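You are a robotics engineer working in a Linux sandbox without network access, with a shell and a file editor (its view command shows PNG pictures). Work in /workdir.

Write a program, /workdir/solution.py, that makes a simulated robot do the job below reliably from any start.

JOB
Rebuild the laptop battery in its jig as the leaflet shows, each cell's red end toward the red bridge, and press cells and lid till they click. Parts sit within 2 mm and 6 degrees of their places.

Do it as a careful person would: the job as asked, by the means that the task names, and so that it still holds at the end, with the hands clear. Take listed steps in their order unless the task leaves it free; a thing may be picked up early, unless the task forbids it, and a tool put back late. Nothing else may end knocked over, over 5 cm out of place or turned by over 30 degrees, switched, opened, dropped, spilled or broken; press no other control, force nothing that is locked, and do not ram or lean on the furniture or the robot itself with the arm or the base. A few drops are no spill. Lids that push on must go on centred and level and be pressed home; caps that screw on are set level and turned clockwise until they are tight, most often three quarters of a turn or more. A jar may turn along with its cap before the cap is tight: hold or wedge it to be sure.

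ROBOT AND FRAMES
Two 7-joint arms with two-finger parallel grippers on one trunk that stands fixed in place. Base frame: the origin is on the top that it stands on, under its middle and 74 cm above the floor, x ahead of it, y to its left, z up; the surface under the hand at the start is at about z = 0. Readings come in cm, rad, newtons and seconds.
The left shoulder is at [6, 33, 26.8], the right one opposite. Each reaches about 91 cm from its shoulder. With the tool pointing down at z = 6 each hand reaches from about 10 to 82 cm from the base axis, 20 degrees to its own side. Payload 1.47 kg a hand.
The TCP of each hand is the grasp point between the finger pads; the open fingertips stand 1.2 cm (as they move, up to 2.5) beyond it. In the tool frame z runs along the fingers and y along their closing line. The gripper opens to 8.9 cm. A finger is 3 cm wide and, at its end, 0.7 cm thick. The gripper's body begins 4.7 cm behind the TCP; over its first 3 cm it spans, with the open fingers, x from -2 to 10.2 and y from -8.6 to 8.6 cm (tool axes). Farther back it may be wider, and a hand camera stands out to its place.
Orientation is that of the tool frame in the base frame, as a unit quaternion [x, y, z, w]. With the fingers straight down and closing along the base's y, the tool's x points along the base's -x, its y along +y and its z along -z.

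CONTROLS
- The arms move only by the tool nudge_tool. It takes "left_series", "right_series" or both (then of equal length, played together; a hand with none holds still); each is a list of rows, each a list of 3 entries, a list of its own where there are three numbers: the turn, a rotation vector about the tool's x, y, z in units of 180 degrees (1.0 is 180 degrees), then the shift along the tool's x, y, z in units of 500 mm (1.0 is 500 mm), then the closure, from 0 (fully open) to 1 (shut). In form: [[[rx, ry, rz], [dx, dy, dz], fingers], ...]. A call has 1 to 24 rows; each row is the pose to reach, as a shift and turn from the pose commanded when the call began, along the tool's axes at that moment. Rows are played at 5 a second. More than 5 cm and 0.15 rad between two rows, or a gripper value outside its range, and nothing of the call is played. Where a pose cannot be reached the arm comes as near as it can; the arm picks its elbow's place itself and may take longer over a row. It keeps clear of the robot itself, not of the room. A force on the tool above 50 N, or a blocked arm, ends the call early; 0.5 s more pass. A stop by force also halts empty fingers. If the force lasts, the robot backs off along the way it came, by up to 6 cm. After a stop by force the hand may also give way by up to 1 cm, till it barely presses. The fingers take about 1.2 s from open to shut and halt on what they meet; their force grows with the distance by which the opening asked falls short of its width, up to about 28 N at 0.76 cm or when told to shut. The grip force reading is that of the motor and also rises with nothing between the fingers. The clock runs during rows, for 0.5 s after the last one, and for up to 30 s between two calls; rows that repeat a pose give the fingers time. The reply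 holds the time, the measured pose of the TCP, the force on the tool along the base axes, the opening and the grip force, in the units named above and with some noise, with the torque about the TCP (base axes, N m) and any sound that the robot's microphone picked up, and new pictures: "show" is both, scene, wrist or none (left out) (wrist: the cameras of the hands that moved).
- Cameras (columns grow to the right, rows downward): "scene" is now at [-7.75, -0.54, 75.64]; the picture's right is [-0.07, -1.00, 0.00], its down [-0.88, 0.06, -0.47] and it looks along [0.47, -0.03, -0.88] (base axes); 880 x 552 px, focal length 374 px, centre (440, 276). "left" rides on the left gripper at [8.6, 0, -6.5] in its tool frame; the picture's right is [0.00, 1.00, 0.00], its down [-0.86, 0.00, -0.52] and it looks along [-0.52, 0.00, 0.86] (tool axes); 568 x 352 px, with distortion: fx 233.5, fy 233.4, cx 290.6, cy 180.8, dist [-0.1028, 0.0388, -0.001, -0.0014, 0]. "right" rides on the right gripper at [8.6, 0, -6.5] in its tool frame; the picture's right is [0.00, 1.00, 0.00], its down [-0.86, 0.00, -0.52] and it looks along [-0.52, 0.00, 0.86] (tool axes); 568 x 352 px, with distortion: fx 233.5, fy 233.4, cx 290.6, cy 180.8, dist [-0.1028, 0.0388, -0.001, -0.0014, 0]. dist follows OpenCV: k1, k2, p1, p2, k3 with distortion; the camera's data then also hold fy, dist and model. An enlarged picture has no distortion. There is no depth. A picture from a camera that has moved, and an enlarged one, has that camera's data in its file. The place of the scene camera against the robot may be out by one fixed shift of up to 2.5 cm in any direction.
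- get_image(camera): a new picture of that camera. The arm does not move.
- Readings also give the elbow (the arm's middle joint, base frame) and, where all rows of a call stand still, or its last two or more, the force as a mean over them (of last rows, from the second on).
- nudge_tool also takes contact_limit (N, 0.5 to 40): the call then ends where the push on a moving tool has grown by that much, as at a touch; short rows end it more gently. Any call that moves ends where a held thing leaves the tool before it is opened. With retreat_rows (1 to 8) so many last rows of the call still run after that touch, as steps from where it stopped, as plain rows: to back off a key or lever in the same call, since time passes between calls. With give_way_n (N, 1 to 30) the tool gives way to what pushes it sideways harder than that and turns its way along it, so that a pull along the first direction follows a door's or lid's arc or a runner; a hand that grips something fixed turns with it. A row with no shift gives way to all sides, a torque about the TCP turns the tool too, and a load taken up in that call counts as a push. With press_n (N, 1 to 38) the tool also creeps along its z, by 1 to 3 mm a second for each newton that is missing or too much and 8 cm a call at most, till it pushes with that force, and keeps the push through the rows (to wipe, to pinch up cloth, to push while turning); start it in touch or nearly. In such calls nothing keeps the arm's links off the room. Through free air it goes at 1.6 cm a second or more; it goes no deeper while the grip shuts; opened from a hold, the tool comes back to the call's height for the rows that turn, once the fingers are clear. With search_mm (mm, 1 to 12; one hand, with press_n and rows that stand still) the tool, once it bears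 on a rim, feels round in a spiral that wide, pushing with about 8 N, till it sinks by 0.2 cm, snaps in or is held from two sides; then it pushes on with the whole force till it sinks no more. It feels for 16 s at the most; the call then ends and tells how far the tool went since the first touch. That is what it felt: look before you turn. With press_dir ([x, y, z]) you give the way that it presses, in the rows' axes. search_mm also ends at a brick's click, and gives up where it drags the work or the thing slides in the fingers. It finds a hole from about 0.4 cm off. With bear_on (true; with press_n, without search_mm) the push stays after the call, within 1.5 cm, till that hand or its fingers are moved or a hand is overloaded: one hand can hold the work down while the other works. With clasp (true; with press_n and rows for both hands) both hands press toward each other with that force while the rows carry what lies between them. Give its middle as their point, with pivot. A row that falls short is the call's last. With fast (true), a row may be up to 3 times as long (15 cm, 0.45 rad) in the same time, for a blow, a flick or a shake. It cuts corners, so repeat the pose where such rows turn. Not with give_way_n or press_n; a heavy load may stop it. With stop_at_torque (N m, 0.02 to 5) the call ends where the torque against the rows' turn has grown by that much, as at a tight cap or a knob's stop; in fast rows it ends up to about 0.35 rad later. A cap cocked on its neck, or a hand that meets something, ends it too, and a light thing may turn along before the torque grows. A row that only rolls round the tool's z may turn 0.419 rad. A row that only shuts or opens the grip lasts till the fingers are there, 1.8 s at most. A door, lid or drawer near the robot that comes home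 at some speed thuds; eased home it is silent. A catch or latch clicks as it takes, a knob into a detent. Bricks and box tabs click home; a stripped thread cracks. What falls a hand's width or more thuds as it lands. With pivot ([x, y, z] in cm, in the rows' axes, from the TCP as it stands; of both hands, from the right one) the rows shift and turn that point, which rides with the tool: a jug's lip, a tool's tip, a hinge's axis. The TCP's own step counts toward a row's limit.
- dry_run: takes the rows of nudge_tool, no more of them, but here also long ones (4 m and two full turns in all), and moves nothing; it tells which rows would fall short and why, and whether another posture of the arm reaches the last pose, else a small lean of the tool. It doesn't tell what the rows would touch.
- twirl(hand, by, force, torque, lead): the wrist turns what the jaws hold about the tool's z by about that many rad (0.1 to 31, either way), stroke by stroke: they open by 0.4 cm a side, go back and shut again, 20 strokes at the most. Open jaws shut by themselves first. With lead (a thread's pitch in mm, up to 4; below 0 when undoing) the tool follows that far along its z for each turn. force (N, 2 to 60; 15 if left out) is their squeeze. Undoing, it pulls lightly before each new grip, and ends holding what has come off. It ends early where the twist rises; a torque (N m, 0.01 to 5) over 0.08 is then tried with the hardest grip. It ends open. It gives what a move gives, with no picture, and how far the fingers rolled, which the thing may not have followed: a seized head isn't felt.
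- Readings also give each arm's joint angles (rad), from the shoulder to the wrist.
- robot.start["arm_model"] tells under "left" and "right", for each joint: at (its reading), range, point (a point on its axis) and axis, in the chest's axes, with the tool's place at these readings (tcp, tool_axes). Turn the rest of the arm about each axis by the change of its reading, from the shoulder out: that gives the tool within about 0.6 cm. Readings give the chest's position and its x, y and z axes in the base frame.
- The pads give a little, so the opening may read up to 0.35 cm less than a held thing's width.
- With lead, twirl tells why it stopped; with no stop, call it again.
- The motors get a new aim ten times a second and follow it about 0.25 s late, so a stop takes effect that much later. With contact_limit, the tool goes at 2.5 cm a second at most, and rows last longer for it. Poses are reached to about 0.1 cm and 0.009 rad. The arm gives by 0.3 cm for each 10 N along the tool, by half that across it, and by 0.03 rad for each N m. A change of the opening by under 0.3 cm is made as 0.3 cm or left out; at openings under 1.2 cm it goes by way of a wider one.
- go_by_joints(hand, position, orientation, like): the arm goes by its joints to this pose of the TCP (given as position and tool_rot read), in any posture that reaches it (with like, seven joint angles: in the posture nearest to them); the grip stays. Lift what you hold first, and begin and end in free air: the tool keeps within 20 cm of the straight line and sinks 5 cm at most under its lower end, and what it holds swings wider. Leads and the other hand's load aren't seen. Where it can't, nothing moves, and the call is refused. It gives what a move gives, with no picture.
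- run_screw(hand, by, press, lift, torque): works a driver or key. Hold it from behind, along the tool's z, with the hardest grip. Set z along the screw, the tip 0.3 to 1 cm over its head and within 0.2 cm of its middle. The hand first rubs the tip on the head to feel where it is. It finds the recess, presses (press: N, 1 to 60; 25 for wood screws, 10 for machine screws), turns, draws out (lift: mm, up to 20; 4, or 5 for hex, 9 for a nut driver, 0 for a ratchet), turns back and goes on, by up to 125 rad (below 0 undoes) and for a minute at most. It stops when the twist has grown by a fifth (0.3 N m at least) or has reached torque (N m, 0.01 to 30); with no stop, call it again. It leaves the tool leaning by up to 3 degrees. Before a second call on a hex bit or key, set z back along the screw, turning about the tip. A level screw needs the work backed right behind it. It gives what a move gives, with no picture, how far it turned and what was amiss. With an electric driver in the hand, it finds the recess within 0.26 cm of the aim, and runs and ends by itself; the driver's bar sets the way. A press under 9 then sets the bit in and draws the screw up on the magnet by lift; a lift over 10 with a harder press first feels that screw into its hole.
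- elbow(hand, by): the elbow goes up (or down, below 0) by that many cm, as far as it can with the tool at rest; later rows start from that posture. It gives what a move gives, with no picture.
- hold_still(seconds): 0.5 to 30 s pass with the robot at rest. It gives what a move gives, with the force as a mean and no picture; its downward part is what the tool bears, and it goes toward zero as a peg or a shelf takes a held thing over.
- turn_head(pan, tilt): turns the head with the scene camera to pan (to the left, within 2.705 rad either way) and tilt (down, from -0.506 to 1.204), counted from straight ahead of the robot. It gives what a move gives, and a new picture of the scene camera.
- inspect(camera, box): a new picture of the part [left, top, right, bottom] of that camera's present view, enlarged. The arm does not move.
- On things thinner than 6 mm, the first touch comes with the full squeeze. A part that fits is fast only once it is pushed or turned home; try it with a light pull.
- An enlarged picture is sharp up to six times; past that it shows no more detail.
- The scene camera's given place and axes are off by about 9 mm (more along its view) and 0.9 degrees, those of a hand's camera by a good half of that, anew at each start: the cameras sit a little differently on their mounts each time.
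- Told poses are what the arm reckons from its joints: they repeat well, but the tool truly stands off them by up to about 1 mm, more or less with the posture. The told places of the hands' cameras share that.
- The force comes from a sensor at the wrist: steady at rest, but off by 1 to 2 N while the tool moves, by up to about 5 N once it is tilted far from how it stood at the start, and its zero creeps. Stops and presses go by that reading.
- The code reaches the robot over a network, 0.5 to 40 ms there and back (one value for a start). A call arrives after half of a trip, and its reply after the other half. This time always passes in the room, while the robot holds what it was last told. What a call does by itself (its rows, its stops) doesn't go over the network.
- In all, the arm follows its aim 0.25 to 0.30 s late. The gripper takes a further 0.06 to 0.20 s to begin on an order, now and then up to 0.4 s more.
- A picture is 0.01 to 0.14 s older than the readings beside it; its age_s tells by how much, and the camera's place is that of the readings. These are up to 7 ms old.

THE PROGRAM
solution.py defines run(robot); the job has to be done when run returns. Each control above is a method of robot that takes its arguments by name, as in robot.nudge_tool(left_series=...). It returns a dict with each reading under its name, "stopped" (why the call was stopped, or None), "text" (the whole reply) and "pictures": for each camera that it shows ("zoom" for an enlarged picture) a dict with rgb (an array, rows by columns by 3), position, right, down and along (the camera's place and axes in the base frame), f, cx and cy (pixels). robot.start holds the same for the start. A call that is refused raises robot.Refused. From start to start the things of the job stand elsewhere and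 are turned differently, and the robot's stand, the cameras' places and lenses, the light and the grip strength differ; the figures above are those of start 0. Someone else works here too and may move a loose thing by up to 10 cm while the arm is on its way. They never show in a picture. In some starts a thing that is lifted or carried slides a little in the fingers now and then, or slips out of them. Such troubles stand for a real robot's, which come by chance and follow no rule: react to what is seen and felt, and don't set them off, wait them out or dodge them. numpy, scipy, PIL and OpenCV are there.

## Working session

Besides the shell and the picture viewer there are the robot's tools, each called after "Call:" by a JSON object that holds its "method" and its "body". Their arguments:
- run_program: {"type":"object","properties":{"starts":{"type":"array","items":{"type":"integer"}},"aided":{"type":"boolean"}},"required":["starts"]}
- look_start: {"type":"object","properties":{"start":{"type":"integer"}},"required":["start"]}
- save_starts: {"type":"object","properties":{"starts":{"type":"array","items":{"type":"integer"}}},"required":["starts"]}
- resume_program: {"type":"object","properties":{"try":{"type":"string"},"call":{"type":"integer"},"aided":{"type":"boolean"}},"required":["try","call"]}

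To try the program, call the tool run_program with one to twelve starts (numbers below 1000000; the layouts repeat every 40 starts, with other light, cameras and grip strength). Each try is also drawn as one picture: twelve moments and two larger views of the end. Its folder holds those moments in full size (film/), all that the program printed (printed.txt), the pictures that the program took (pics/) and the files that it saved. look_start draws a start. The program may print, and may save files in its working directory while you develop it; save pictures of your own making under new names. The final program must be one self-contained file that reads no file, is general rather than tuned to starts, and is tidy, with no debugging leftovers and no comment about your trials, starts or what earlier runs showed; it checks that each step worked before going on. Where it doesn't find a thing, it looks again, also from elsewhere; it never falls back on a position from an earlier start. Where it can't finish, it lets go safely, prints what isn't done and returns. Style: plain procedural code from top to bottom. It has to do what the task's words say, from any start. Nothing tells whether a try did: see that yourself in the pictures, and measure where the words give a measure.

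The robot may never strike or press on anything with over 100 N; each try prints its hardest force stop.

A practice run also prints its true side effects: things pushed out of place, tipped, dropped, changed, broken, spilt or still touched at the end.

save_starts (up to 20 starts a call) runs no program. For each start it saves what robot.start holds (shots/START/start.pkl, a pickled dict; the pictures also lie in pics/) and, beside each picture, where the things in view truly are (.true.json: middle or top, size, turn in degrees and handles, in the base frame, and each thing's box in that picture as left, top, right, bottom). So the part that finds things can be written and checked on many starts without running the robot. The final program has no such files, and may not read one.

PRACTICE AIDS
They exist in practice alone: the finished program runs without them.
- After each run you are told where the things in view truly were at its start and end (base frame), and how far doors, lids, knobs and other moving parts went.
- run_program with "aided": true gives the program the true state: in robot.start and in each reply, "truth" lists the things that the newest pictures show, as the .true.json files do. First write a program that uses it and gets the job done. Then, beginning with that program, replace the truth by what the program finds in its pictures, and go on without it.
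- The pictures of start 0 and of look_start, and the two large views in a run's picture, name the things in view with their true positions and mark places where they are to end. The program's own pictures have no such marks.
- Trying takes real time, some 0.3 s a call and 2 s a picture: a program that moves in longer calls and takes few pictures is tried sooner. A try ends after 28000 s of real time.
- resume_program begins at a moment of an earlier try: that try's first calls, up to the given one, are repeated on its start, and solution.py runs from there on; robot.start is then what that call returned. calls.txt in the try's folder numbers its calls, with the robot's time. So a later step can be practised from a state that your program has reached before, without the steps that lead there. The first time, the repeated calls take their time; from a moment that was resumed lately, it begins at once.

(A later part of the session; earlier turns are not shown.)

```bash
cd /workdir; cat src/d_see.py src/e_look.py
```

```text
# ---------------------------------------------------------------- seeing

def likeness(rgb, colour):
    """How much each pixel has the colour, from 0 to 1. Ratios of channels keep shadows out of it."""
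    r, g, b = np.moveaxis(np.log(rgb + 6), -1, 0)
    value, low, high = {
        'green': (g - np.maximum(r, b), .03, .25),
        'red': (r - np.maximum(g, b) - np.maximum(g - b - .2, 0), .38, .68),
        'pink': (r - np.maximum(g, b), .05, .35),
        'yellow': (g - b - 2 * np.maximum(r - g - .3, 0) - 2 * np.maximum(g - r, 0), .25, .6),
        'orange': (np.minimum(r - g, g - b), .15, .45),
        'blue': (b - g, .17, .37),
        'white': (g - 2 * np.maximum(abs(r - g) - .1, 0) - 2 * np.maximum(b - g - .05, 0), 3.9, 5.4),
        'cream': (np.minimum(g, 5) + 5 * np.minimum(g - b, .14) - 4 * np.maximum(abs(r - g) - .06, 0), 4.45, 5.65),
        'grey': (-np.hypot(r - g, b - g), -.3, -.1),
        'mat': (np.minimum(b - r, 4 * (b - g)), .1, .3),
    }[colour]
    return np.clip((value - low) / (high - low), 0, 1)


def project(view, points):
    """Pixels of points that are given in the camera's axes."""
    return view.f * points[..., :2] / np.maximum(points[..., 2:], .1) + view.centre


def sample(view, pixels):
    return cv2.remap(view.rgb, pixels.astype(np.float32), None, cv2.INTER_LINEAR, borderMode=cv2.BORDER_REPLICATE)


def hidden(view, points, covers):
    """Which points lie behind one of the covers, each a solid."""
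    planes, starts = np.vstack(covers), np.cumsum([0] + [len(cover) for cover in covers[:-1]])
    near, far = planes @ view.pose[:, 3:], planes[:, :3] @ points.T + planes[:, 3:]
    crossing = near / (near - far + 1e-9)
    enter = np.maximum.reduceat(np.where(far < near, crossing, 0), starts)
    leave = np.minimum.reduceat(np.where(far < near, 1, crossing), starts)
    return (enter < np.minimum(leave, 1)).any(0)


def outline(view, corners):
    """Points all round a convex piece as the camera sees it, with the outward direction in the picture."""
    pixels = project(view, corners)
    first = cv2.convexHull(pixels.astype(np.float32), returnPoints=False).ravel()
    second = np.roll(first, -1)
    counts = np.ceil(norm(corners[second] - corners[first], axis=1) / .2 - .01).astype(int)
    counts = np.maximum(counts, np.minimum(3, norm(pixels[second] - pixels[first], axis=1) // 4).astype(int))
    first, second = np.repeat(first, counts), np.repeat(second, counts)
    part = np.concatenate([(np.arange(n) + 1) / (n + 1) for n in counts])[:, None]
    return corners[first] * (1 - part) + corners[second] * part, unit(pixels[second] - pixels[first])[:, ::-1] * (1, -1)


def edges(view, shape, pose, reach, covers):
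    """Looks for the colour's edge within reach of each visible outline point.

    Gives the points in the camera's axes, the normals of the planes of sight through the edges,
    and whether an edge was there at all.
    """
    shape = [(colour, corners) for colour, corners in shape if colour != 'unseen' and (colour != 'plain' or reach < .3)]
    rims = [outline(view, put(inv(view.pose) @ pose, corners)) for _, corners in shape]
    colours = np.repeat([colour for colour, _ in shape], [len(points) for points, _ in rims])
    points, out = map(np.vstack, zip(*rims))
    pixels = project(view, points)
    keep = ((pixels > 3) & (pixels < np.array(view.rgb.shape[1::-1]) - 4)).all(1) & (points[:, 2] > 1)
    keep &= ~hidden(view, put(view.pose, points), covers + view.covers)
    if not keep.any():
        return points[keep], points[keep], keep[keep]
    points, out, pixels, colours = points[keep], out[keep], pixels[keep], colours[keep]
    span = max(reach * view.f / points[:, 2].mean(), 2.5)
    pitch = max(span / 16, .8)
    steps = pitch * np.arange(-np.ceil(span / pitch) - 4, np.ceil(span / pitch) + 5)
    rgb = sample(view, pixels[:, None] + out[:, None] * steps[:, None])
    slope = np.array([[1, 1, .5, 0, -.5, -1, -1]]) / 2.5
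    drop = 1.5 * norm(cv2.filter2D(np.log(rgb + 6), -1, slope), axis=2)
    for colour in set(colours) - {'plain'}:
        drop[colours == colour] = cv2.filter2D(likeness(rgb[colours == colour], colour), -1, slope)
    best = 4 + (drop * (1 - np.where(colours == 'plain', .8, .4)[:, None] * abs(steps) / span))[:, 4:-4].argmax(1)
    rows, window = np.arange(len(best))[:, None], best[:, None] + np.arange(-3, 4)
    change = ((rgb[rows, window + 1] - rgb[rows, window - 1]) ** 2).sum(2) * np.hanning(11)[2:-2] + 1e-6
    offset = (change ** 2 * steps[window]).sum(1) / (change ** 2).sum(1)
    aside = (((pixels - view.centre) * out).sum(1) + offset) / view.f
    return points, unit(np.c_[out, -aside]), drop[rows[:, 0], best] > .28


def fit(views, shape, guess, slack, reaches=(.6, .4, .25, .15, .1, .1), covers=(), mount=None):
    """Moves a shape until its outlines lie on the colour edges of the pictures.

    slack tells how far the guess may be out: three lengths and three angles in the thing's axes.
    Gives the pose and the share of the outline that is confirmed, in which a thing's ends count as
    much as its sides. With a mount (the camera's pose in the tool), that is adjusted too, in place.
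    """
    pose, share = guess, 0
    stiffness = .05 / np.r_[slack, [1] * 3 + [.02] * 3 if mount is not None else [1e-6] * 6]
    pieces = [solid(corners, -.03) for _, corners in shape]
    for reach in reaches:
        slopes, misses, weights, grains = [], [], [], []
        in_the_way = [piece @ inv(pose) for piece in pieces] + list(covers)
        for view in views:
            points, normals, there = edges(view, shape, pose, reach, in_the_way)
            to_thing = inv(pose) @ view.pose
            turned = normals @ to_thing[:3, :3].T
            slopes.append(np.c_[turned, np.cross(put(to_thing, points), turned), -normals, -np.cross(points, normals)])
            misses.append((points * normals).sum(1))
            grains.append(points[:, 2] / view.f)
            weights.append(there)
        slopes, misses, weights, grains = map(np.concatenate, (slopes, misses, weights, grains))
        if weights.sum() < 8:
            return guess, 0
        step, strayed = np.zeros(12), np.r_[between(guess, pose), np.zeros(6)]
        for scale in (1, .5, .25, .15):
            trust = weights / (1 + ((misses + slopes @ step) / np.maximum(scale * reach, grains / 2)) ** 2) ** 2
            step = -np.linalg.solve(slopes.T * trust @ slopes + np.diag(stiffness ** 2),
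                                    slopes.T * trust @ misses + stiffness ** 2 * strayed)
        pose = pose @ twist(step[:6])
        confirmed = weights & (abs(misses + slopes @ step) < np.maximum(.06, 1.2 * grains))
        bearing = slopes[:, :3] ** 2 + .01
        share = np.mean(confirmed @ bearing / bearing.sum(0))
        if mount is not None:
            mount[:] = mount @ twist(step[6:])
            for view in views:
                view.pose = view.tool @ mount
    return pose, share
def camera_pose(picture):
    axes = np.array([picture['right'], picture['down'], picture['along']], float).T
    return frame(picture['position'], Rotation.from_matrix(axes).as_matrix())


def fingers(pose, opening):
    """The fingers of a tool as a cover."""
    end = tip(opening)
    return [solid(put(pose, box(xs, side * (opening / 2 + np.array(ys)), zs))) for side in (1, -1)
            for xs, ys, zs in (((-1.5, 1.5), (.03, .75), (-3, end)), ((-1.5, 1.5), (.3, 1.6), (-5, end - 1.7)))]


def look(camera, points):
    """An enlarged picture that shows the points, with the camera's place corrected."""
    lens = now.lens[camera]
    carrier = now.head if camera == 'scene' else tool(camera)
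    seen = put(inv(carrier @ now.mount[camera]), points)
    slopes = np.clip(seen[:, :2] / np.maximum(seen[:, 2:], .1), -1.3, 1.3)
    pixels = lens.centre + lens.f * slopes * (1 + lens.bulge * (slopes ** 2).sum(1, keepdims=True))
    low, high = np.clip([pixels.min(0), pixels.max(0)], 0, lens.size)
    half = lens.size / 2 * np.clip(((high - low) / lens.size).max(), 1 / 6, .99)
    middle = np.clip((low + high) / 2, half, lens.size - half)
    picture = call('inspect', camera=camera, box=[int(x) for x in np.r_[middle - half, middle + half]])['pictures']['zoom']
    carrier = frame(carrier[:3, 3], (camera_pose(picture) @ inv(lens.mount))[:3, :3])
    return Record(rgb=cv2.GaussianBlur(picture['rgb'].astype(np.float32), (0, 0), .7) * lens.balance,
                  tool=carrier, pose=carrier @ now.mount[camera],
                  f=picture['f'], centre=np.array([picture['cx'], picture['cy']]) - .5,
                  covers=[] if camera == 'scene' else fingers(carrier, gap(camera)))


def aim(hand, target, distance, yaw, lean=0):
    """The tool pose from which the hand's camera looks at a target. With a lean of 31 it looks straight down."""
    attitude = turn('z', yaw) @ turn('y', lean) @ DOWN
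    return shift(*(target - put(attitude @ now.mount[hand], (0, 0, distance)))) @ attitude


def overlook(hand, target, distance, across=None):
    """Brings the hand's camera over a target: straight above it, or off to one side along across.

    Tells whether the arm got there.
    """
    choices = []
    for lean, yaw in product((30, 5, -20), range(0, 360, 30)):
        pose = aim(hand, target, distance, yaw, lean)
        offset = put(pose, now.mount[hand][:3, 3])[:2] - target[:2]
        choices.append((pose, norm(offset) / 3 if across is None else abs(abs(offset @ across) - 10)))
    rise(hand)
    if gap(hand) < OPEN - .5:
        grip(hand, OPEN)
    arrived = succeeds(travel, hand, choices[easiest(hand, choices)[0]][0])
    if not arrived:
        now.setbacks.append((hand, target))
    return arrived


def ground(view, pixels, height):
    """Where the lines of sight through pixels meet a level plane."""
    rays = np.c_[(pixels - view.centre) / view.f, np.ones(len(pixels))] @ view.pose[:3, :3].T
    return view.pose[:3, 3] + rays * (height - view.pose[2, 3]) / np.minimum(rays[:, 2:], -.01)


def level(pose):
    return shift(*pose[:3, 3]) @ turn('z', heading(pose[:3, 0]))


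def patches(view, colour, corners):
    """Where on the bench a picture shows patches of about the colour and size of a piece."""
    shown, found = likeness(view.rgb, colour), []
    for least in (.85, .68, .5):
        _, _, stats, centres = cv2.connectedComponentsWithStats((shown > least).astype(np.uint8))
        places = ground(view, centres[1:], 1.7)
        grains = put(inv(view.pose), places)[:, 2] / view.f
        sizes = np.hypot(stats[1:, 2], stats[1:, 3]) * grains / norm(np.ptp(corners, axis=0))
        areas = stats[1:, 4] * grains ** 2 / np.ptp(corners, axis=0).max()
        likely = (sizes > .5) & (sizes < 1.8) & (areas > .12) & (abs(places[:, :2] - (30, 0)) < (40, 68)).all(1)
        found += [place for place in places[likely] if all(norm(place - other) > .5 for other in found)]
    return found


def loose_shape(part, pose):
    """A bridge that stands upright has its foot in a holder."""
    return part.shape + [HOLDER] * int(part in BRIDGES and pose[2, 2] > .8)


def first_guesses(view, part, place, rest):
    """The turn about the vertical that best covers the colours at a place, and the opposite turn."""
    yaws = np.array([turn('z', yaw) for yaw in range(0, 360, 4)])
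    guesses = shift(*place) @ yaws @ turn('y', rest) @ shift(*-part.shape[0][1].mean(0))
    seen, score = inv(view.pose) @ guesses, 0
    for colour, corners in part.shape:
        if colour != 'plain':
            probes = np.vstack([corners.mean(0) + (corners - corners.mean(0)) * (a, b, .3) for a, b in ((.8, .3), (.3, .8))])
            pixels = project(view, probes @ seen[:, :3, :3].transpose(0, 2, 1) + seen[:, None, :3, 3])
            score = score + likeness(sample(view, pixels), colour).mean(1)
    best = (score + np.roll(score, 1) + np.roll(score, -1)).argmax()
    return guesses[[best, best - len(yaws) // 2]]


def look_alikes(part, pose):
    """The poses that are easily mistaken for one another: end for end, or shifted along."""
    offset = part.shape[0][1][:, 0].mean()
    return [pose @ shift(x, 0, 0) @ turn('z', flip) for x in {-offset, 0, offset, 2 * offset} for flip in (0, 180)]


def chamfer_contrast(views, pose):
    """How much the shade changes where a bridge that lies flat in this pose has its chamfer."""
    bands = np.array([box([.2 * np.sign(pose[2, 0])], np.linspace(-1, 1, 15), np.linspace(*zs, 3)) for zs in ((.35, .5), (.68, .76))])
    shades = [np.log(sample(view, project(view, put(inv(view.pose) @ pose, bands))).mean(1) + 6) for view in views]
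    return sum(norm(face - chamfer) for face, chamfer in shades)


def match(views, part, place):
    """Tries all the ways that a part may lie where the first picture shows a patch of it. Gives the best and its share."""
    fits, reaches = [], (1, 1, .6, .4, .25, .15, .1)
    higher = place + 1.6 * unit(views[0].pose[:3, 3] - place)
    for rest, start in product(part.rests, (place, higher)[:len(views)]):
        for guess in first_guesses(views[0], part, start, rest):
            pose, share = fit(views, loose_shape(part, guess), guess, part.slack, reaches)
            fits.append((pose, share if norm(between(guess, pose)[3:]) < 1 else 0))
    if part in BRIDGES:
        guess = first_guesses(views[0], part, place, 0)[0]
        guess[2, 3] = 1.55
        pose, share = fit(views, loose_shape(part, guess), guess, (1, 1, .003, .001, .001, .3), reaches)
        if share > max(other for _, other in fits) - .15:
            return pose, share
    pose, share = max(fits, key=lambda pair: pair[1])
    if len(views) > 1:
        fits += [fit(views, loose_shape(part, guess), guess, part.slack, reaches[3:]) for guess in look_alikes(part, pose)]
        pose, share = max(fits, key=lambda pair: pair[1])
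    if part in BRIDGES and abs(pose[2, 0]) > .6:
        pose = max(pose, pose @ turn('x', 180), key=lambda way: chamfer_contrast(views, way))
    return pose, share


def spot(view, part):
    """Where a picture shows such a part: its pose, its share and the place of its patch, the surest first."""
    found = [(*match([view], part, place), place) for place in patches(view, *part.shape[0])]
    return sorted(found, key=lambda sighting: -sighting[1])


def refine(part, pose, views):
    """Sharpens a part's pose with one more picture, which has to bear it out."""
    pose, _ = fit(views, loose_shape(part, pose), pose, (.1, .1, .1, .005, .005, .005), (.4, .25, .15, .1, .1))
    if not confirms(views[-1], part, pose):
        raise Trouble(f'the {part.name} is not where it was seen')
    return pose


def confirms(view, part, pose):
    return fit([view], loose_shape(part, pose), pose, [.03] * 3 + [.005] * 3, [.3])[1] > .4
```

```bash
cd /workdir; cat src/f_bench.py
```

```text
# ---------------------------------------------------------------- getting to know the bench

BENCH = box((0, 80), (-65, 70), [0])
ELBOW_ROOM = 49  # a wall cannot be nearer than the left arm's own width


def begin(robot):
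    now.robot, now.readings = robot, dict(robot.start)
    now.done, now.places, now.holding, now.clicked = [], {part.name: [] for part, _ in STEPS}, None, False
    now.jigs, now.setbacks, now.blocks = {}, [], []
    now.closure = {hand: float(np.clip(1 - gap(hand) / OPEN, 0, 1)) for hand in SIDE}
    now.aimed = {hand: tool(hand) for hand in SIDE}
    now.load = {hand: 0 for hand in SIDE}
    now.head = camera_pose(robot.start['pictures']['scene'])
    now.lens, now.mount = {}, {}
    for camera in ('scene', *SIDE):
        picture = robot.start['pictures'][camera]
        now.mount[camera] = inv(now.head if camera == 'scene' else tool(camera)) @ camera_pose(picture)
        now.lens[camera] = Record(mount=now.mount[camera].copy(), f=picture['f'], bulge=.8 * picture.get('dist', [0])[0],
                                  centre=np.array([picture['cx'], picture['cy']]), balance=np.ones(3, np.float32),
                                  size=np.array(picture['rgb'].shape[1::-1]))
    rgb = robot.start['pictures']['scene']['rgb']
    balance_colours('scene', rgb[(rgb[..., 1] > 150) & (rgb.max(2) < 245)])


def measure_room(view, margin):
    """The walls stand at the mat's edges, and the leaflet where the mat is hidden short of its far edge."""
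    mat = cv2.morphologyEx((likeness(view.rgb, 'mat') > .5).astype(np.uint8), cv2.MORPH_OPEN, np.ones((5, 5)))
    _, labels, stats, _ = cv2.connectedComponentsWithStats(mat)
    x, y, _ = ground(view, np.argwhere((mat > 0) & (stats[labels, 4] > mat.sum() / 30))[:, ::-1], 0).T
    now.wall, now.back = max(np.percentile(y, 99.9) - margin, ELBOW_ROOM), np.percentile(x, 99.9) - margin
    strips = np.arange(y.min(), y.max() - 1)
    ends = np.array([x[abs(y - strip) < .7].max(initial=0) for strip in strips])
    feet = np.arange(now.back - 35, now.back - 8, .25)
    foot = np.median(ends[abs(ends - feet[(abs(ends - feet[:, None]) < 1.2).sum(1).argmax()]) < 1.2])
    covered = strips[cv2.medianBlur((abs(ends - foot) < 1.8).astype(np.uint8), 13).ravel() > 0]
    covered = covered[abs(covered - np.median(covered)) < 26]
    now.leaflet = (foot - margin, covered.min() - margin, covered.max() + margin)


def balance_colours(camera, greys):
    """Takes the colour cast out of a camera's pictures, given pixels that are truly grey or white."""
    now.lens[camera].balance *= np.median((greys[:, 1:2] + 1.) / (greys + 1.), 0)


def plate_pixels(view, jig):
    plate = put(inv(view.pose) @ jig, box(np.linspace(-13, 13, 27), (-4.4, 4.4), [1.4]))
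    rgb = sample(view, project(view, plate)[None])[0]
    return rgb[np.argsort(rgb[:, 1])[10:35]]


def covers(jig):
    """The shell's walls and the parts in it, which hide some of what lies behind them."""
    fitted = [put(seat, corners) for part, seat in now.done for colour, corners in part.shape if colour != 'plain']
    return [solid(put(jig, corners), -.02) for corners in WALLS + fitted]


def sight_jig(camera, area):
    """Finds the jig by the clamps at its ends; the marks in the shell tell which way round it is."""
    view = look(camera, area)
    guesses = [shift(*(a + b)[:2] / 2, 0) @ turn('z', heading(a - b))
               for a, b in permutations(patches(view, *CLAMPS[-1]), 2) if abs(norm(a - b) - 26.1) < 1.8]
    fits = [fit([view], JIG.shape, guess, (2, 2, 2, 1e-4, 1e-4, .1), (1, .6, .4, .25, .15, .1), covers(guess))
            for guess in guesses if not now.done or guess[:3, 0] @ now.jig[:3, 0] > 0]
    pose, share = max(fits, key=lambda pair: pair[1], default=(None, 0))
    if share < .3:
        raise Trouble(f'the {camera} camera does not see the jig')
    return view, pose


def calibrate(hand):
    """Finds the jig, and how the camera sits on the hand, from views with the hand turned and shifted."""
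    views = []
    for along, yaw, distance in ((0, 180, 30), (-7, 180, 22), (7, 180, 22), (0, 90, 26), (0, 0, 24)):
        choices = [(aim(hand, put(now.jig, (along, 0, 1.6)), distance, (yaw + swing) * SIDE[hand], lean), abs(swing) / 5 + lean / 3)
                   for swing, lean in product((0, -30, 30), (0, 15))]
        travel(hand, choices[easiest(hand, choices)[0]][0])
        if views:
            views.append(look(hand, put(now.jig, bounds(JIG, 1.5))))
        else:
            view, pose = sight_jig(hand, put(now.jig, bounds(JIG, 6)))
            balance_colours(hand, plate_pixels(view, pose))
            views, now.jig = [view], level(pose)
    mount = now.mount[hand].copy()
    for reaches in ((1.5, 1, 1, .6, .4), (.4, .25, .15, .1, .1)):
        guess = shift(0, 0, -now.jig[2, 3]) @ level(now.jig)
        now.jig, share = fit(views, JIG.shape, guess, (2, 2, .002, 1e-4, 1e-4, .1), reaches, covers(guess), mount)
    if share < .5:
        raise Trouble(f'the {hand} camera could not be calibrated')
    now.mount[hand], now.jigs[hand] = mount, now.jig
    park(hand)


def calibrate_head():
    view, seen = sight_jig('scene', put(now.jig, bounds(JIG, 5)))
    balance_colours('scene', plate_pixels(view, seen))
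    now.mount['scene'] = inv(now.head) @ now.jig @ inv(level(seen)) @ view.pose


def find_jig():
    """Looks for the jig with the head camera and, failing that, with the hands' cameras from high above."""
    for camera in now.lens:
        park_both()
        if camera in SIDE:
            overlook(camera, np.array([30, 5 * SIDE[camera], 0]), 42)
        with suppress(Trouble):
            return level(sight_jig(camera, box((8, 52), (-38, 32), [0]))[1])
    raise Trouble('the jig is not to be seen')


def check_jig():
    """Takes up the jig's new place if it has been moved."""
    seen = find_jig()
    if norm(between(now.jig, seen) * (1, 1, 0, 0, 0, 15)) > .7:
        now.jig = shift(0, 0, -seen[2, 3]) @ seen
        now.jigs = dict.fromkeys(SIDE, now.jig)


def get_bearings():
    """Finds the room and the jig, and brings the three cameras into agreement."""
    measure_room(look('scene', BENCH), 3)
    now.jig = find_jig()
    for hand in SIDE:
        calibrate(hand)
    succeeds(calibrate_head)
    measure_room(look('scene', BENCH), .3)


# ---------------------------------------------------------------- finding a part

def is_loose(part, pose, view):
    """Whether what a picture shows at a pose lies on the bench, and is not a part that is already fitted."""
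    (x, y, z), (foot, right, left) = pose[:3, 3], now.leaflet
    on_bench = y < now.wall and x < (foot + 1 if right < y < left else now.back) and -1.5 < z < 7
    marks = [(0, 0, 0), part.shape[0][1].mean(0)]
    sights = unit(put(inv(view.pose) @ pose, marks))
    fitted = [put(inv(view.pose) @ now.jig @ seat, marks) for kind, seat in now.done if kind is part]
    return on_bench and all(norm(np.cross(sights, other), axis=1).min() > 1.2 for other in fitted)


def loose_ones(part, view, least):
    return [(pose, share, patch) for pose, share, patch in spot(view, part)
            if share > least and is_loose(part, pose, view) and confirms(view, part, pose)]


def survey(parts):
    """Notes where the head camera sees each kind of part."""
    park_both()
    views = [look('scene', box(xs, ys, [0])) for xs in ((2, 36), (27, 62)) for ys in ((-56, 4), (-4, 56))]
    for part in parts:
        places = now.places[part.name] = []
        for pose, _, _ in sorted((one for view in views for one in loose_ones(part, view, .3)), key=lambda one: -one[1]):
            if all(norm(pose[:2, 3] - place[:2]) > 1.5 for place in places):
                places.append(np.r_[pose[:2, 3], 1.5])


def places_to_look(part):
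    """First where the part was seen, then where the head camera sees it now, then all over the mat."""
    for fresh in (False, True):
        if fresh:
            survey({kind.name: kind for kind, _ in STEPS[len(now.done):]}.values())
        while now.places[part.name]:
            yield now.places[part.name].pop(0)
    start = (20, 40, 0) if part is CELL else (35, -20, 0)
    yield from sorted(box((17, 33, 47), np.arange(now.wall - 12, -50, -17), [1.5]), key=lambda place: norm(place - start))


def setbacks(means, place):
    """How often a hand, or a pair of faces, has failed at a place."""
    return sum(other == means and norm(where[:2] - place[:2]) < 2 for other, where in now.setbacks)


def hand_for(place):
    """The hand that can point down on a place most easily, whichever way it has to be turned."""
    def effort(hand):
        poses = [shift(*place[:2], 5) @ turn('z', yaw) @ DOWN for yaw in range(0, 360, 45)]
        costs = np.reshape([best_posture(hand, pose, 3, low=True, alone=True)[1] for pose in poses], (2, -1))
        return np.minimum(costs.min(0), 20).mean() + norm(place[:2] - (6, 33 * SIDE[hand])) / 12 + 10 * setbacks(hand, place)
    return min(SIDE, key=effort)


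def sight_loose(part, place):
    """Looks for a part at a place, from above and from the side. Gives the hand that looked, the pose and the pictures."""
    distance, margin = (30, 14) if part is LID else (23, 6)
    for _ in range(4):
        hand = hand_for(place)
        park(OTHER[hand])
        if not overlook(hand, place, distance):
            continue
        for extent in (margin, 15):
            view = look(hand, place + box((-extent, extent), (-extent, extent), [0]))
            seen = loose_ones(part, view, .5)
            if seen:
                break
        else:
            return None
        pose, _, patch = min(seen, key=lambda one: norm(one[0][:2, 3] - place[:2]) - 8 * one[1])
        place, last = np.r_[pose[:2, 3], 1.5], place
        length = pose[:2, np.ptp(bounds(part), axis=0).argmax()]
        if norm(place - last) < 3.5 and overlook(hand, place, distance, unit(length[::-1] * (1, -1))):
            views = [view, look(hand, put(pose, bounds(part, 2)))]
            pose, _ = match(views, part, patch)
            if is_loose(part, pose, views[0]) and all(confirms(view, part, pose) for view in views):
                return hand, pose, views
    return None


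def find(part):
    for place in places_to_look(part):
        sighting = sight_loose(part, place)
        if sighting:
            return sighting
    raise Trouble(f'no {part.name} is to be seen')
```

```bash
cd /workdir; cat src/g_take.py src/h_seat.py
```

```text
# ---------------------------------------------------------------- picking up

def lean_of(pose):
    return np.degrees(np.arccos(np.clip(-pose[2, 2], -1, 1)))


def opening_for(grip_faces):
    return max(grip_faces.width + (.7 if grip_faces.width < 4 else 1.1), 1.4)


def bite(grip_faces, held):
    """How long a stretch of face lies between the pads, and how deep, when the part has this pose in the tool."""
    x, _, z = put(held, grip_faces.points).T
    depths = tip(grip_faces.width) - z
    under = (abs(x) < 1.4) & (depths > .12)
    return (np.hypot(np.ptp(x[under]), np.ptp(z[under])), depths[under].max()) if under.any() else (0, 0)


def soles(grip_faces):
    """Points on the ends of the open fingers, counted from the middle between them."""
    half = opening_for(grip_faces) / 2
    return box(np.linspace(-1.6, 1.6, 11), np.outer((-1, 1), half + np.array([0, .35, .7])).ravel(), [0])


def clutter(view, points):
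    """How strong the edges are that a picture from above shows at these points."""
    logs = np.log(view.rgb + 10)
    strength = np.hypot(cv2.Sobel(logs, -1, 1, 0), cv2.Sobel(logs, -1, 0, 1)).max(2) * view.f / 1600
    return sample(Record(rgb=np.minimum(strength, .3)), project(view, put(inv(view.pose), points)))


def holds(part, pose, view):
    """The ways to take a part: straight, deep and in the middle if it can be, and clear of what lies beside it."""
    floor = min(put(pose, corners)[:, 2].min() for _, corners in part.shape)
    pitches = [turn('y', angle) @ DOWN @ turn('z', flip) for angle in range(0, 360, 15) for flip in (0, 180)]
    found = []
    for pair, twin, pitch in product(part.grips, part.twins if part is CELL else part.twins[:1], pitches):
        attitude = pair.axes @ pitch
        lean, turned = lean_of(pose @ twin @ attitude), lean_of(attitude)
        fits = pair.use == 'fit'
        if lean > 62 or not {'fit': turned < 46, 'pass': turned > 80, 'free': turned < 1 or part is not CELL}[pair.use]:
            continue
        for aside in (0, .55, -.55, 1.1, -1.1, 1.65, -1.65):
            tips = attitude @ shift(aside, 0, 0)
            room = put(pose @ twin @ tips, soles(pair))[:, 2].min() - floor - (.2 if fits else .05)
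            depth = room / np.cos(np.radians(lean))
            depth = min(depth, (put(tips, soles(pair))[:, 2].min() - pair.lowest) / np.cos(np.radians(turned)) if fits else .6)
            held = inv(tips @ shift(0, 0, depth - tip(pair.width)))
            length, deep = bite(pair, held)
            if length > .45:
                detour = {'fit': (turned / 20) ** 2, 'pass': 3, 'free': 3 if part is CELL else 9}[pair.use]
                cost = (lean / 25) ** 2 + detour + .4 * abs(aside) + 2 / length + (.5 / deep) ** 2
                found.append(Record(cost=cost, faces=pair, twin=twin, held=held, target=pose @ twin @ inv(held),
                                    soles=put(pose @ twin @ tips @ shift(0, 0, depth), soles(pair))))
    if not found:
        raise Trouble(f'the {part.name} offers no hold as it lies')
    for hold, edges_under in zip(found, clutter(view, np.array([hold.soles for hold in found]))):
        hold.cost += 40 * edges_under.mean()
    return found


def risk(hold):
    """What a hold costs for going where the jig stands, or where fingers have met something before."""
    in_jig = put(inv(now.jig), hold.soles)
    total = 15 * any(((in_jig > corners.min(0) - .1) & (in_jig < corners.max(0) + .1)).all(1).any()
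                     for corners in [PLATE] + WALLS + [corners for _, corners in CLAMPS])
    for points, odds in now.blocks:
        if norm(points.mean(0) - hold.soles.mean(0)) < 10:
            apart = hold.soles[:, None] - points
            under = ((norm(apart[..., :2], axis=2) < .45) & (apart[..., 2] < 0)).any(0)
            total -= 3 * np.log(1.02 - odds @ under)
    return total


def seat_pose(hand, part, held):
    """Which of its like turns the held part is to have in its seat, and what that costs the arm."""
    _, seat = STEPS[len(now.done)]
    twins = [twin for twin in part.twins if lean_of(now.jig @ seat @ twin @ inv(held)) < 50]
    poses = [shift(0, 0, .5) @ now.jig @ seat @ twin @ inv(held) for twin in twins]
    if not twins:
        return None, np.inf
    index, cost = easiest(hand, [(pose, lean_of(pose) / 2 if part is CELL else 0) for pose in poses], low=True)
    return twins[index], cost


def choose_hold(hand, part, pose, view):
    """The best hold that the arm can reach and lift from. If that is far from the best there is, the other hand gets a turn."""
    ways, best = holds(part, pose, view), Record(cost=np.inf)
    for hold in ways:
        hold.cost += risk(hold) + 3 * setbacks(hold.faces.name, pose[:3, 3])
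    ways.sort(key=lambda hold: hold.cost)
    bearable = ways[0].cost + 7 + 20 * setbacks(hand, pose[:3, 3])
    for hold in ways:
        if hold.cost > min(best.cost, bearable):
            break
        opening = opening_for(hold.faces)
        hold.posture, effort = best_posture(hand, hold.target, opening, low=True)
        hold.cost += effort / 2
        if hold.cost < best.cost and best_posture(hand, hold.target @ shift(0, 0, -6.5), opening, like=hold.posture)[1] < 5:
            hold.cost += 6 * crowding(hand, hold.posture, lifted(hold.target), opening)
            if hold.cost < best.cost and (hold.faces.use != 'fit' or seat_pose(hand, part, hold.held)[1] < np.inf):
                best = hold
    if best.cost > bearable:
        now.setbacks.append((hand, pose[:3, 3]))
        raise Trouble(f'the {hand} hand has no good way to take the {part.name}')
    return best


def has_hold(hand, grip_faces):
    return max(grip_faces.width - .4, grip_faces.width / 2) < gap(hand) < grip_faces.width + .25


def close_in(hand, part, pose, views, hold):
    """Stands over a hold, looks again and gives the part's pose from all the pictures."""
    grip(hand, opening_for(hold.faces))
    travel(hand, hold.target @ shift(0, 0, -6.5), like=hold.posture)
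    return refine(part, pose, views + [look(hand, put(pose, bounds(part, 1)))])


def reach_in(hand, pose, hold):
    """Goes down on a hold. Tells whether the fingers got deep enough."""
    target = pose @ hold.twin @ inv(hold.held)
    move(hand, target @ shift(0, 0, -3.5), contact_limit=5)
    if move(hand, target, stride=.2, contact_limit=3)['stopped']:
        move(hand, now.aimed[hand] @ shift(0, 0, tip(gap(hand)) - tip(hold.faces.width) - .05))
    return bite(hold.faces, inv(tool(hand)) @ pose @ hold.twin)[0] > min(.6 * bite(hold.faces, hold.held)[0], 1)


def grasp(hand, part, pose, hold):
    """Shuts the fingers on a part and gives the record of what is then held."""
    holding = Record(hand=hand, part=part, faces=hold.faces, held=inv(tool(hand)) @ pose @ hold.twin,
                     attitude=frame(axes=tool(hand)[:3, :3]))
    grip(hand, 0)
    if not has_hold(hand, hold.faces):
        grip(hand, opening_for(hold.faces))
        move(hand, now.aimed[hand] @ shift(0, 0, -6.5))
        now.setbacks.append((hold.faces.name, pose[:3, 3]))
        raise Trouble(f'the fingers missed the {part.name}')
    now.load[hand] = 11 if part is LID else 0
    return holding


def pick_up(part, hand, pose, views):
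    """Lifts a part. Where the fingers meet something, it tries another hold."""
    now.places[part.name].append(np.r_[pose[:2, 3], 1.5])
    for _ in range(10):
        hold = choose_hold(hand, part, pose, views[0])
        pose = close_in(hand, part, pose, views, hold)
        if reach_in(hand, pose, hold):
            now.holding = grasp(hand, part, pose, hold)
            now.places[part.name].pop()
            carry(move, shift(0, 0, 2) @ now.aimed[hand], stride=.5)
            carry(move, lifted(now.aimed[hand]))
            return
        points = put(tool(hand) @ shift(0, 0, tip(hold.faces.width)), soles(hold.faces))
        odds = clutter(views[0], points[None])[0] + .01
        now.blocks.append((points, odds / odds.sum()))
        move(hand, hold.target @ shift(0, 0, -6.5))
    now.setbacks.append((hand, pose[:3, 3]))
    raise Trouble(f'the fingers cannot get at the {part.name}')


def carry(motion, pose, **options):
    """Moves the hand that holds the part, and makes sure that the part is still there."""
    hand, part = now.holding.hand, now.holding.part
    try:
        return motion(hand, pose, **options)
    finally:
        if not has_hold(hand, now.holding.faces):
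            now.places[part.name].insert(0, np.r_[tool(hand)[:2, 3], 1.5])
            raise Trouble(f'the {part.name} slipped out')


def let_go():
    hand = now.holding.hand
    grip(hand, opening_for(now.holding.faces))
    now.holding, now.load[hand] = None, 0


def hand_over():
    """Shows a part that is held by its ends to the other hand, which takes it as the jig needs it."""
    giver, part, held = now.holding.hand, now.holding.part, now.holding.held
    taker, pair = OTHER[giver], part.grips[0]
    grip(taker, opening_for(pair))
    taken = [inv(pair.axes @ DOWN @ turn('z', flip) @ shift(0, 0, -pair.lowest - tip(pair.width))) for flip in (0, 180)]
    poses = [shift(33, 0, 18) @ turn('z', yaw) @ turn('y', tilt) for yaw in range(0, 360, 30) for tilt in range(-90, 91, 30)]
    poses = [pose for pose in poses if lean_of(pose @ inv(held)) < 105 and (pose @ inv(held))[1, 2] * SIDE[giver] < 0]
    costs = [easiest(taker, [(pose @ inv(way) @ shift(0, 0, -3), lean_of(pose @ inv(way)) / 30) for way in taken]) for pose in poses]
    index, _ = easiest(giver, [(pose @ inv(held), cost) for pose, (_, cost) in zip(poses, costs)])
    pose, way = poses[index], taken[costs[index][0]]
    carry(travel, pose @ inv(held))
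    views = [look(giver, put(pose, bounds(part, 1)))]
    hold = Record(faces=pair, twin=np.eye(4), held=way, target=pose @ inv(way), posture=None)
    pose = close_in(taker, part, pose, views, hold)
    if not reach_in(taker, pose, hold):
        move(taker, now.aimed[taker] @ shift(0, 0, -6.5))
        raise Trouble(f'the other hand cannot get at the {part.name}')
    holding = grasp(taker, part, pose, hold)
    let_go()
    now.holding = holding
    move(giver, now.aimed[giver] @ shift(0, 0, -8))
    park(giver)


def carry_to_bare_mat():
    """Takes what is held to where the head camera sees nothing on the mat, tilted as it was found."""
    hand, part = now.holding.hand, now.holding.part
    rise(hand)
    park(OTHER[hand])
    view, choices = look('scene', BENCH), []
    for x, y, yaw in product((0, 7, -7), (11, -10.5), range(0, 360, 30)):
        pose = shift(*put(now.jig, (x, y, 11))) @ turn('z', yaw) @ now.holding.attitude
        under = put(pose @ now.holding.held, bounds(part, 2) * np.linspace(0, 1, 8)[:, None, None]).reshape(-1, 3) * (1, 1, 0)
        bare = likeness(sample(view, project(view, put(inv(view.pose), under))[None]), 'mat').mean()
        choices.append((pose, 50 * (1 - bare)))
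    carry(travel, choices[easiest(hand, choices)[0]][0])


def put_down():
    """Lowers what is still held until it touches, and opens the hand."""
    hand, part = now.holding.hand, now.holding.part
    if has_hold(hand, now.holding.faces) and (succeeds(carry_to_bare_mat) or has_hold(hand, now.holding.faces)):
        lowest = min(put(now.aimed[hand] @ now.holding.held, corners)[:, 2].min() for _, corners in part.shape)
        if not move(hand, shift(0, 0, 1.5 - lowest) @ now.aimed[hand], contact_limit=4)['stopped']:
            move(hand, shift(0, 0, -2.2) @ now.aimed[hand], stride=.12, contact_limit=2)
        now.places[part.name].insert(0, np.r_[tool(hand)[:2, 3], 1.5])
    let_go()
    rise(hand)


def fetch(part, hand, pose, views):
    """Gets hold of a part in a way in which it can be put in. If need be it is first laid out in the open, or passed on."""
    park(OTHER[hand])
    pick_up(part, hand, pose, views)
    if now.holding.faces.use == 'free':
        put_down()
        pick_up(part, *find(part))
    if now.holding.faces.use == 'pass':
        hand_over()
    if now.holding.faces.use != 'fit':
        raise Trouble(f'the {part.name} is not held as the jig needs it')


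# ---------------------------------------------------------------- putting in

def watch(hand, part, seat):
    """Brings a hand's camera to where it sees a seat from the end of the jig."""
    swing = 30 if part in (CELL, LID) else 0
    choices = [(aim(hand, put(now.jig @ seat, (0, 0, 1)), 44, SIDE[hand] * (270 - swing - extra), lean), extra / 10 + (lean + 25) / 5)
               for lean, extra in product((-25, -15), (0, 15, 30))]
    grip(hand, OPEN)
    travel(hand, choices[easiest(hand, choices)[0]][0])
    now.watching = True


def look_from_both(hand, part, seat):
    """Pictures of a seat from the working hand and from the other, brought into agreement on the jig's marks."""
    reach = 15 if part in (CELL, LID) else 9
    area = put(now.jig, box(np.clip(seat[0, 3] + np.array([-reach, reach]), -14, 14), (-4.2, 4.2), (1.5, 5)))
    views = [look(hand, area), look(OTHER[hand], area)]
    views[1].covers += views[0].covers
    place = tool(hand) @ now.holding.held if now.holding else now.jig @ seat
    in_the_way = covers(now.jig) + [solid(put(place, bounds(part, .1)))]
    (own, own_share), (other, other_share) = [
        fit([view], JIG.shape, level(now.jig), (.3, .3, .1, .004, .004, .02), covers=in_the_way) for view in views]
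    if other_share < .3:
        raise Trouble('the jig is not where it was')
    if own_share > .3:
        now.jig = now.jigs[hand] = own
    views[1].pose = now.jig @ inv(other) @ views[1].pose
    return views


def shape_at_jig(part):
    """The lid's grey does not stand out against the jig."""
    return [piece for piece in part.shape if piece[0] != 'grey']


def sight_held(seat):
    """Measures how the part sits in the fingers, where it may have slid or turned."""
    part, held = now.holding.part, now.holding.held
    views = look_from_both(now.holding.hand, part, seat)
    closing = abs(held[1, :3]) > .7
    slack = np.minimum(np.r_[np.where(closing, .2, 1), np.where(closing, .3, .01)], np.multiply(part.slack, 3))
    middle, best, best_share = shift(*held[:3, 3]), None, .3
    for x, z, angle in sorted(product((0, -.8, .8), (0, .7), (0, -12, 12)), key=np.count_nonzero):
        guess = views[0].tool @ shift(x, 0, z) @ middle @ turn('y', angle) @ inv(middle) @ held
        pose, share = fit(views, shape_at_jig(part), guess, slack)
        if share > best_share + .03:
            best, best_share = pose, share
        if best_share > .7:
            break
    if best is None:
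        raise Trouble(f'the {part.name} cannot be made out in the fingers')
    now.holding.held = inv(views[0].tool) @ best


def insert(seat):
    """Lowers the held part into its seat and lets it go there. If it catches on something, it tries a little aside."""
    hand, part = now.holding.hand, now.holding.part
    now.jig = now.jigs[hand]
    twin, cost = seat_pose(hand, part, now.holding.held)
    if cost == np.inf:
        raise Trouble(f'the {part.name} cannot be put in as it is held')

    def over_seat(height, x=0, y=0):
        return shift(0, 0, height) @ now.jig @ shift(x, y, 0) @ seat @ twin @ inv(now.holding.held)

    now.fitter, now.clicked, now.presses = hand, False, 0
    carry(travel, over_seat(7))
    watch(OTHER[hand], part, seat)
    carry(move, over_seat(part.hover + .3), contact_limit=4)
    for x, y in ((0, 0), (0, 0), (0, .08), (0, -.08), (.08, 0), (-.08, 0), (0, .15), (0, -.15)):
        sight_held(seat)
        if norm(between(tool(hand), over_seat(part.hover + .3)) * (1, 1, .5, 10, 10, 10)) > .7:
            carry(move, over_seat(part.hover + .3), contact_limit=4)
            sight_held(seat)
        carry(move, over_seat(part.hover - .2, x, y), contact_limit=5)
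        carry(move, over_seat(-.2, x, y), stride=.12, contact_limit=5)
        if put(inv(now.jig @ seat) @ tool(hand), now.holding.held[:3, 3])[2] < part.drop:
            let_go()
            move(hand, now.aimed[hand] @ shift(0, 0, -5.5))
            return
        carry(move, over_seat(part.hover + .3))
    raise Trouble(f'the {part.name} does not go in')


def stand_over(part, seat):
    """Has the hand that fits a part stand over its seat and the other one watch. Gives the hand's attitude in the jig."""
    hand = now.fitter
    attitudes = [turn('z', yaw) @ DOWN @ shift(0, 0, -tip(0)) for yaw in ((0, 180) if part in (CELL, LID) else (90, 270))]
    overs = [now.jig @ seat @ shift(0, 0, 8) @ attitude for attitude in attitudes]
    for attitude, over in zip(attitudes, overs):
        if now.watching and norm(between(tool(hand), over)[3:]) < .35:
            return attitude
    index, _ = easiest(hand, [(over, 0) for over in overs])
    rise(hand)
    travel(hand, overs[index])
    watch(OTHER[hand], part, seat)
    return attitudes[index]


def sight_seated(part, seat):
    """Looks for a part in or on its seat, as sight_loose does on the bench.

    It counts as off the seat only if that explains the pictures clearly better.
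    """
    stand_over(part, seat)
    views = look_from_both(now.fitter, part, seat)
    shape, home, in_the_way = shape_at_jig(part), now.jig @ seat, covers(now.jig)
    pose, share = fit(views, shape, home, np.minimum(part.slack, .02), (.25, .15, .1, .1), in_the_way)
    fits = [(pose, share + .15)] + [fit(views, shape, home @ off, part.slack, (1, 1, .6, .4, .25, .15, .1), in_the_way)
                                    for off in (shift(0, 0, 0), shift(0, 0, .8), turn('z', 180))]
    pose, share = max(fits, key=lambda pair: pair[1])
    return (now.fitter, pose, views) if share > .5 and is_loose(part, pose, views[0]) else None


def verdict(part, seat, sighting):
    """Whether a part is 'home', in its seat but still to be 'pressed', or 'out'."""
    if not sighting:
        return 'out'
    moved = min((put(inv(now.jig @ seat) @ sighting[1] @ twin, bounds(part)) - bounds(part) for twin in part.twins), key=norm)
    aside, above = norm(moved[:, :2], axis=1).max(), moved[:, 2].max()
    if aside < .4 and above < .17 + .08 * now.presses and (now.clicked or now.presses == 2 or not part.clicks):
        return 'home'
    return 'pressed' if aside < .6 and above < 1.3 and now.presses < 2 else 'out'


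def press(part, seat):
    """Pushes the part home with the shut fingertips, no harder than its click needs."""
    hand, attitude = now.fitter, stand_over(part, seat)
    grip(hand, .05)
    for place in part.presses:
        pose = now.jig @ seat @ shift(*place) @ attitude
        move(hand, shift(0, 0, 2.5) @ pose)
        move(hand, shift(0, 0, -.5) @ pose, stride=.25, contact_limit=3)
        for force in (8, 15, 22, 29, 37) if part.clicks else (8,):
            move(hand, now.aimed[hand], rest=4, press_n=force)
            if now.clicked:
                break
        move(hand, shift(0, 0, 2.5) @ pose)
    move(hand, shift(0, 0, 5) @ pose)
    now.presses += 1


def fit_part(part, seat):
    """One try at a step of the leaflet. If an earlier try has got to the jig, the part may already lie in its seat."""
    sighting = now.fitter and sight_seated(part, seat)
    if verdict(part, seat, sighting) == 'out':
        fetch(part, *(sighting or find(part)))
        insert(seat)
        sighting = sight_seated(part, seat)
    while verdict(part, seat, sighting) == 'pressed':
        press(part, seat)
        sighting = sight_seated(part, seat)
    if verdict(part, seat, sighting) == 'out':
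        now.places[part.name].insert(0, np.r_[put(now.jig, seat[:3, 3])[:2], 1.5])
        raise Trouble(f'the {part.name} is not home')


# ---------------------------------------------------------------- the job

def do_step(part, seat):
    """Tries a step until it has worked. Between tries the hands are emptied and the jig is found anew."""
    now.fitter = None
    for _ in range(10):
        if succeeds(fit_part, part, seat):
            return True
        if now.holding:
            put_down()
        succeeds(check_jig)
    return False


def run(robot):
    begin(robot)
    if any(succeeds(get_bearings) for _ in range(3)):
        for part, seat in STEPS[len(now.done):]:
            if not do_step(part, seat):
                break
            now.done.append((part, seat))
    succeeds(park_both)
    if len(now.done) < len(STEPS):
        print('Not fitted:', ', '.join(part.name for part, _ in STEPS[len(now.done):]))
```

```bash
cd /workdir; tail -70 runs/019_start78/trace.txt | cut -c1-260; ls runs/019_start78 | grep -E 'fit_0(49|50|51|52|53)'; cat runs/019_start78/printed.txt | tail -20
```

```text
#361 t=531   seated [ 0.17  0.06 -0.09  0.    0.8  -0.17] [0.69, 0.89, 0.89, 0.55] home
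== checkpoint 10_361 at call 361
#361 t=531 STEP 10 cell
#366 t=540 spot cell [0.96]
#368 t=542 match cell [ 32.71  10.31   0.87 -10.94   0.16   0.  ] 0.92
#368 t=542 hold left cost 6.9 free width 6.5 lean 0 bite [1.5 1.1] held [ -0.     0.     1.37  90.     0.   180.  ]
#371 t=545 refine [-0.05  0.01  0.04  0.   -0.    0.05] [0.91, 0.95]
#374 t=551 reach True [ 0.02 -0.06 -0.69  0.09  0.08 -0.01]
#375 t=553 grasp gap 6.48
#377 t=555 put down
#381 t=564   let go at [ 0.01 10.94  0.93 19.22  0.09  0.1 ]
#389 t=576 spot cell [0.98, 0.88, 0.73]
#391 t=578 match cell [ 41.91  -5.04   1.05 -70.54   0.03  -0.  ] 0.95
#391 t=578 hold right cost 3.3 fit width 1.8 lean 0 bite [2.7 0.6] held [  0.    0.    1.9 180.    0.  180. ]
#394 t=582 refine [ 0.02  0.08 -0.16  0.    0.02  0.03] [0.81, 0.83]
#396 t=588 reach True [-0.01  0.02 -0.01 -0.16  0.08 -0.05]
#397 t=590 grasp gap 1.8
#405 t=601   jig [ 30.85  -5.07   0.03 -89.64  -0.05   0.03] [0.94, 0.68] [ 0.11 -0.09 -0.08 -0.05  0.13 -0.38]
#405 t=601   held moved [ 0.05 -0.04  0.02  0.   -0.18  0.04] [0.89]
#407 t=606   let go at [-8.41 -1.7   3.21  0.21 -0.14  0.22]
#411 t=608   jig [ 30.9   -5.03   0.03 -89.64   0.04   0.02] [0.98, 0.92] [ 0.11 -0.02 -0.04 -0.11  0.07  0.02]
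#411 t=608   seated [-0.01  0.03 -0.02  0.    0.88  0.4 ] [0.8, 0.85, 0.85, 0.53] pressed
#411 t=608   press
#414 t=614 heard: snap 
#419 t=616   jig [ 30.86  -5.09   0.03 -89.63   0.01   0.01] [0.93, 0.91] [ 0.09 -0.03 -0.08  0.02  0.07 -0.  ]
#419 t=616   seated [ 0.01  0.04 -0.01  0.   -0.48  0.51] [0.78, 0.8, 0.82, 0.45] home
== checkpoint 11_419 at call 419
#419 t=616 STEP 11 lid
#423 t=625 spot lid [0.99, 0.45, 0.2, 0.09, 0.07, 0.0, 0.0, 0.0]
#425 t=626 match lid [ 35.84 -36.75   1.39   0.37  -0.42   0.46] 1.0
#425 t=626 hold right cost 2.6 fit width 6 lean 1 bite [2.88 1.2 ] held [ -0.    -0.     1.68   0.     0.   180.  ]
#428 t=631 refine [ 0.01  0.01  0.03  0.01  0.09 -0.04] [0.98, 0.99]
#430 t=637 reach True [ 0.01  0.01  0.02  0.12 -0.1  -0.13]
#431 t=639 grasp gap 6.01
#439 t=652   jig [ 30.86  -5.09   0.03 -89.63   0.01   0.01] [0.0, 0.93] [ 0.1  -0.13 -0.07 -0.07  0.03 -0.36]
#439 t=652   held moved [ 0.02 -0.03  0.05 -0.88 -0.34 -0.21] [0.78]
#444 t=657   jig [ 30.86  -5.09   0.03 -89.63   0.01   0.01] [0.0, 0.93] [ 0.1  -0.13 -0.07 -0.07  0.04 -0.36]
#444 t=657   held moved [-0.02 -0.    0.02 -0.17 -0.04 -0.02] [0.79]
#446 t=662   let go at [-0.09  0.03  3.3   0.37  0.34 -0.04]
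#450 t=664   jig [ 30.95  -5.22   0.11 -89.46   0.08  -0.02] [0.62, 0.93] [-0.03 -0.23 -0.14 -0.05 -0.02 -0.56]
#450 t=664   seated [-0.25 -0.05  0.36  1.    0.26  0.22] [0.38, 0.88, 0.88, 0.43] pressed
#450 t=664   press
#478 t=705   jig [ 30.97  -5.07   0.05 -89.71  -0.06  -0.01] [1.0, 0.81] [ 0.03 -0.18 -0.02 -0.07  0.18 -0.39]
#478 t=705   seated [-0.31  0.08  0.27 -0.52 -0.81  0.41] [0.64, 1.0, 1.0, 0.46] pressed
#478 t=705   press
#506 t=745   jig [ 30.99  -5.05  -0.02 -89.69  -0.07  -0.  ] [1.0, 0.91] [ 0.05 -0.18  0.01 -0.08  0.16 -0.38]
#506 t=745   seated [-0.57  0.07  0.23 -0.59 -1.06  0.42] [0.64, 1.0, 1.0, 0.42] out
#506 t=745 TROUBLE the lid is not home
fit_part: the lid is not home
#510 t=755 TROUBLE the scene camera does not see the jig
#512 t=758 TROUBLE the left camera does not see the jig
#516 t=764 TROUBLE the right camera does not see the jig
#516 t=764 TROUBLE the jig is not to be seen
check_jig: the jig is not to be seen
#521 t=771   jig [ 30.91  -5.05   0.04 -89.6   -0.08   0.03] [0.91, 0.93] [ 0.12 -0.14 -0.09 -0.09  0.12 -0.28]
#521 t=771   seated [-0.52  0.03  0.18 -0.97 -0.96  0.18] [0.57, 0.88, 0.88, 0.38] out
#522 t=775 hold right cost 3.7 fit width 6 lean 1 bite [2.88 1.2 ] held [  0.     0.     1.68 180.     0.   180.  ]
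#525 t=777 refine [ 0.    0.01  0.01  0.36 -0.08 -0.09] [0.53, 0.71]
#527 t=783 reach True [ 0.02  0.    0.02 -0.09 -0.14 -0.15]
#528 t=785 grasp gap 6.01
#536 t=795   jig [ 30.91  -5.05   0.04 -89.6   -0.08   0.03] [0.0, 0.93] [ 0.07 -0.01 -0.06 -0.04  0.16  0.03]
#536 t=795   held moved [ 0.1  -0.05 -0.04  0.   -0.04 -0.32] [0.87]
#538 t=801   let go at [-0.07  0.02  3.    0.17 -0.11 -0.45]
#542 t=803   jig [ 30.92  -5.01   0.03 -89.57  -0.08  -0.02] [0.85, 0.96] [ 0.1  -0.1  -0.05 -0.03  0.15 -0.32]
#542 t=803   seated [ 0.03  0.03  0.06 -0.89  0.12  0.25] [0.99, 1.0, 1.0, 0.43] pressed
#542 t=803   press
#549 t=814 heard: snap 29
#561 t=828   jig [ 30.99  -5.     0.03 -89.6    0.     0.01] [1.0, 0.99] [ 0.1  -0.14 -0.04 -0.07  0.05 -0.37]
#561 t=828   seated [ 0.01  0.06 -0.02 -0.71 -0.08  0.35] [1.0, 1.0, 1.0, 0.41] home
#564 t=835 END
fit_0506_jig0_0.jpg
fit_0506_jig1_0.jpg
fit_0506_mis_0.jpg
fit_0506_mis_1.jpg
fit_0521_jig0_0.jpg
fit_0521_jig1_0.jpg
fit_0521_mis_0.jpg
fit_0521_mis_1.jpg
fit_0525_close_0.jpg
fit_0525_close_1.jpg
fit_0525_close_2.jpg
fit_0536_held_0.jpg
fit_0536_held_1.jpg
fit_0536_jig0_0.jpg
fit_0536_jig1_0.jpg
done 12 calls 564 506:the lid is not home; 510:the scene camera does not see the jig; 512:the left camera does not see the jig; 516:the right camera does not see the jig; 516:the jig is not to be seen
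```

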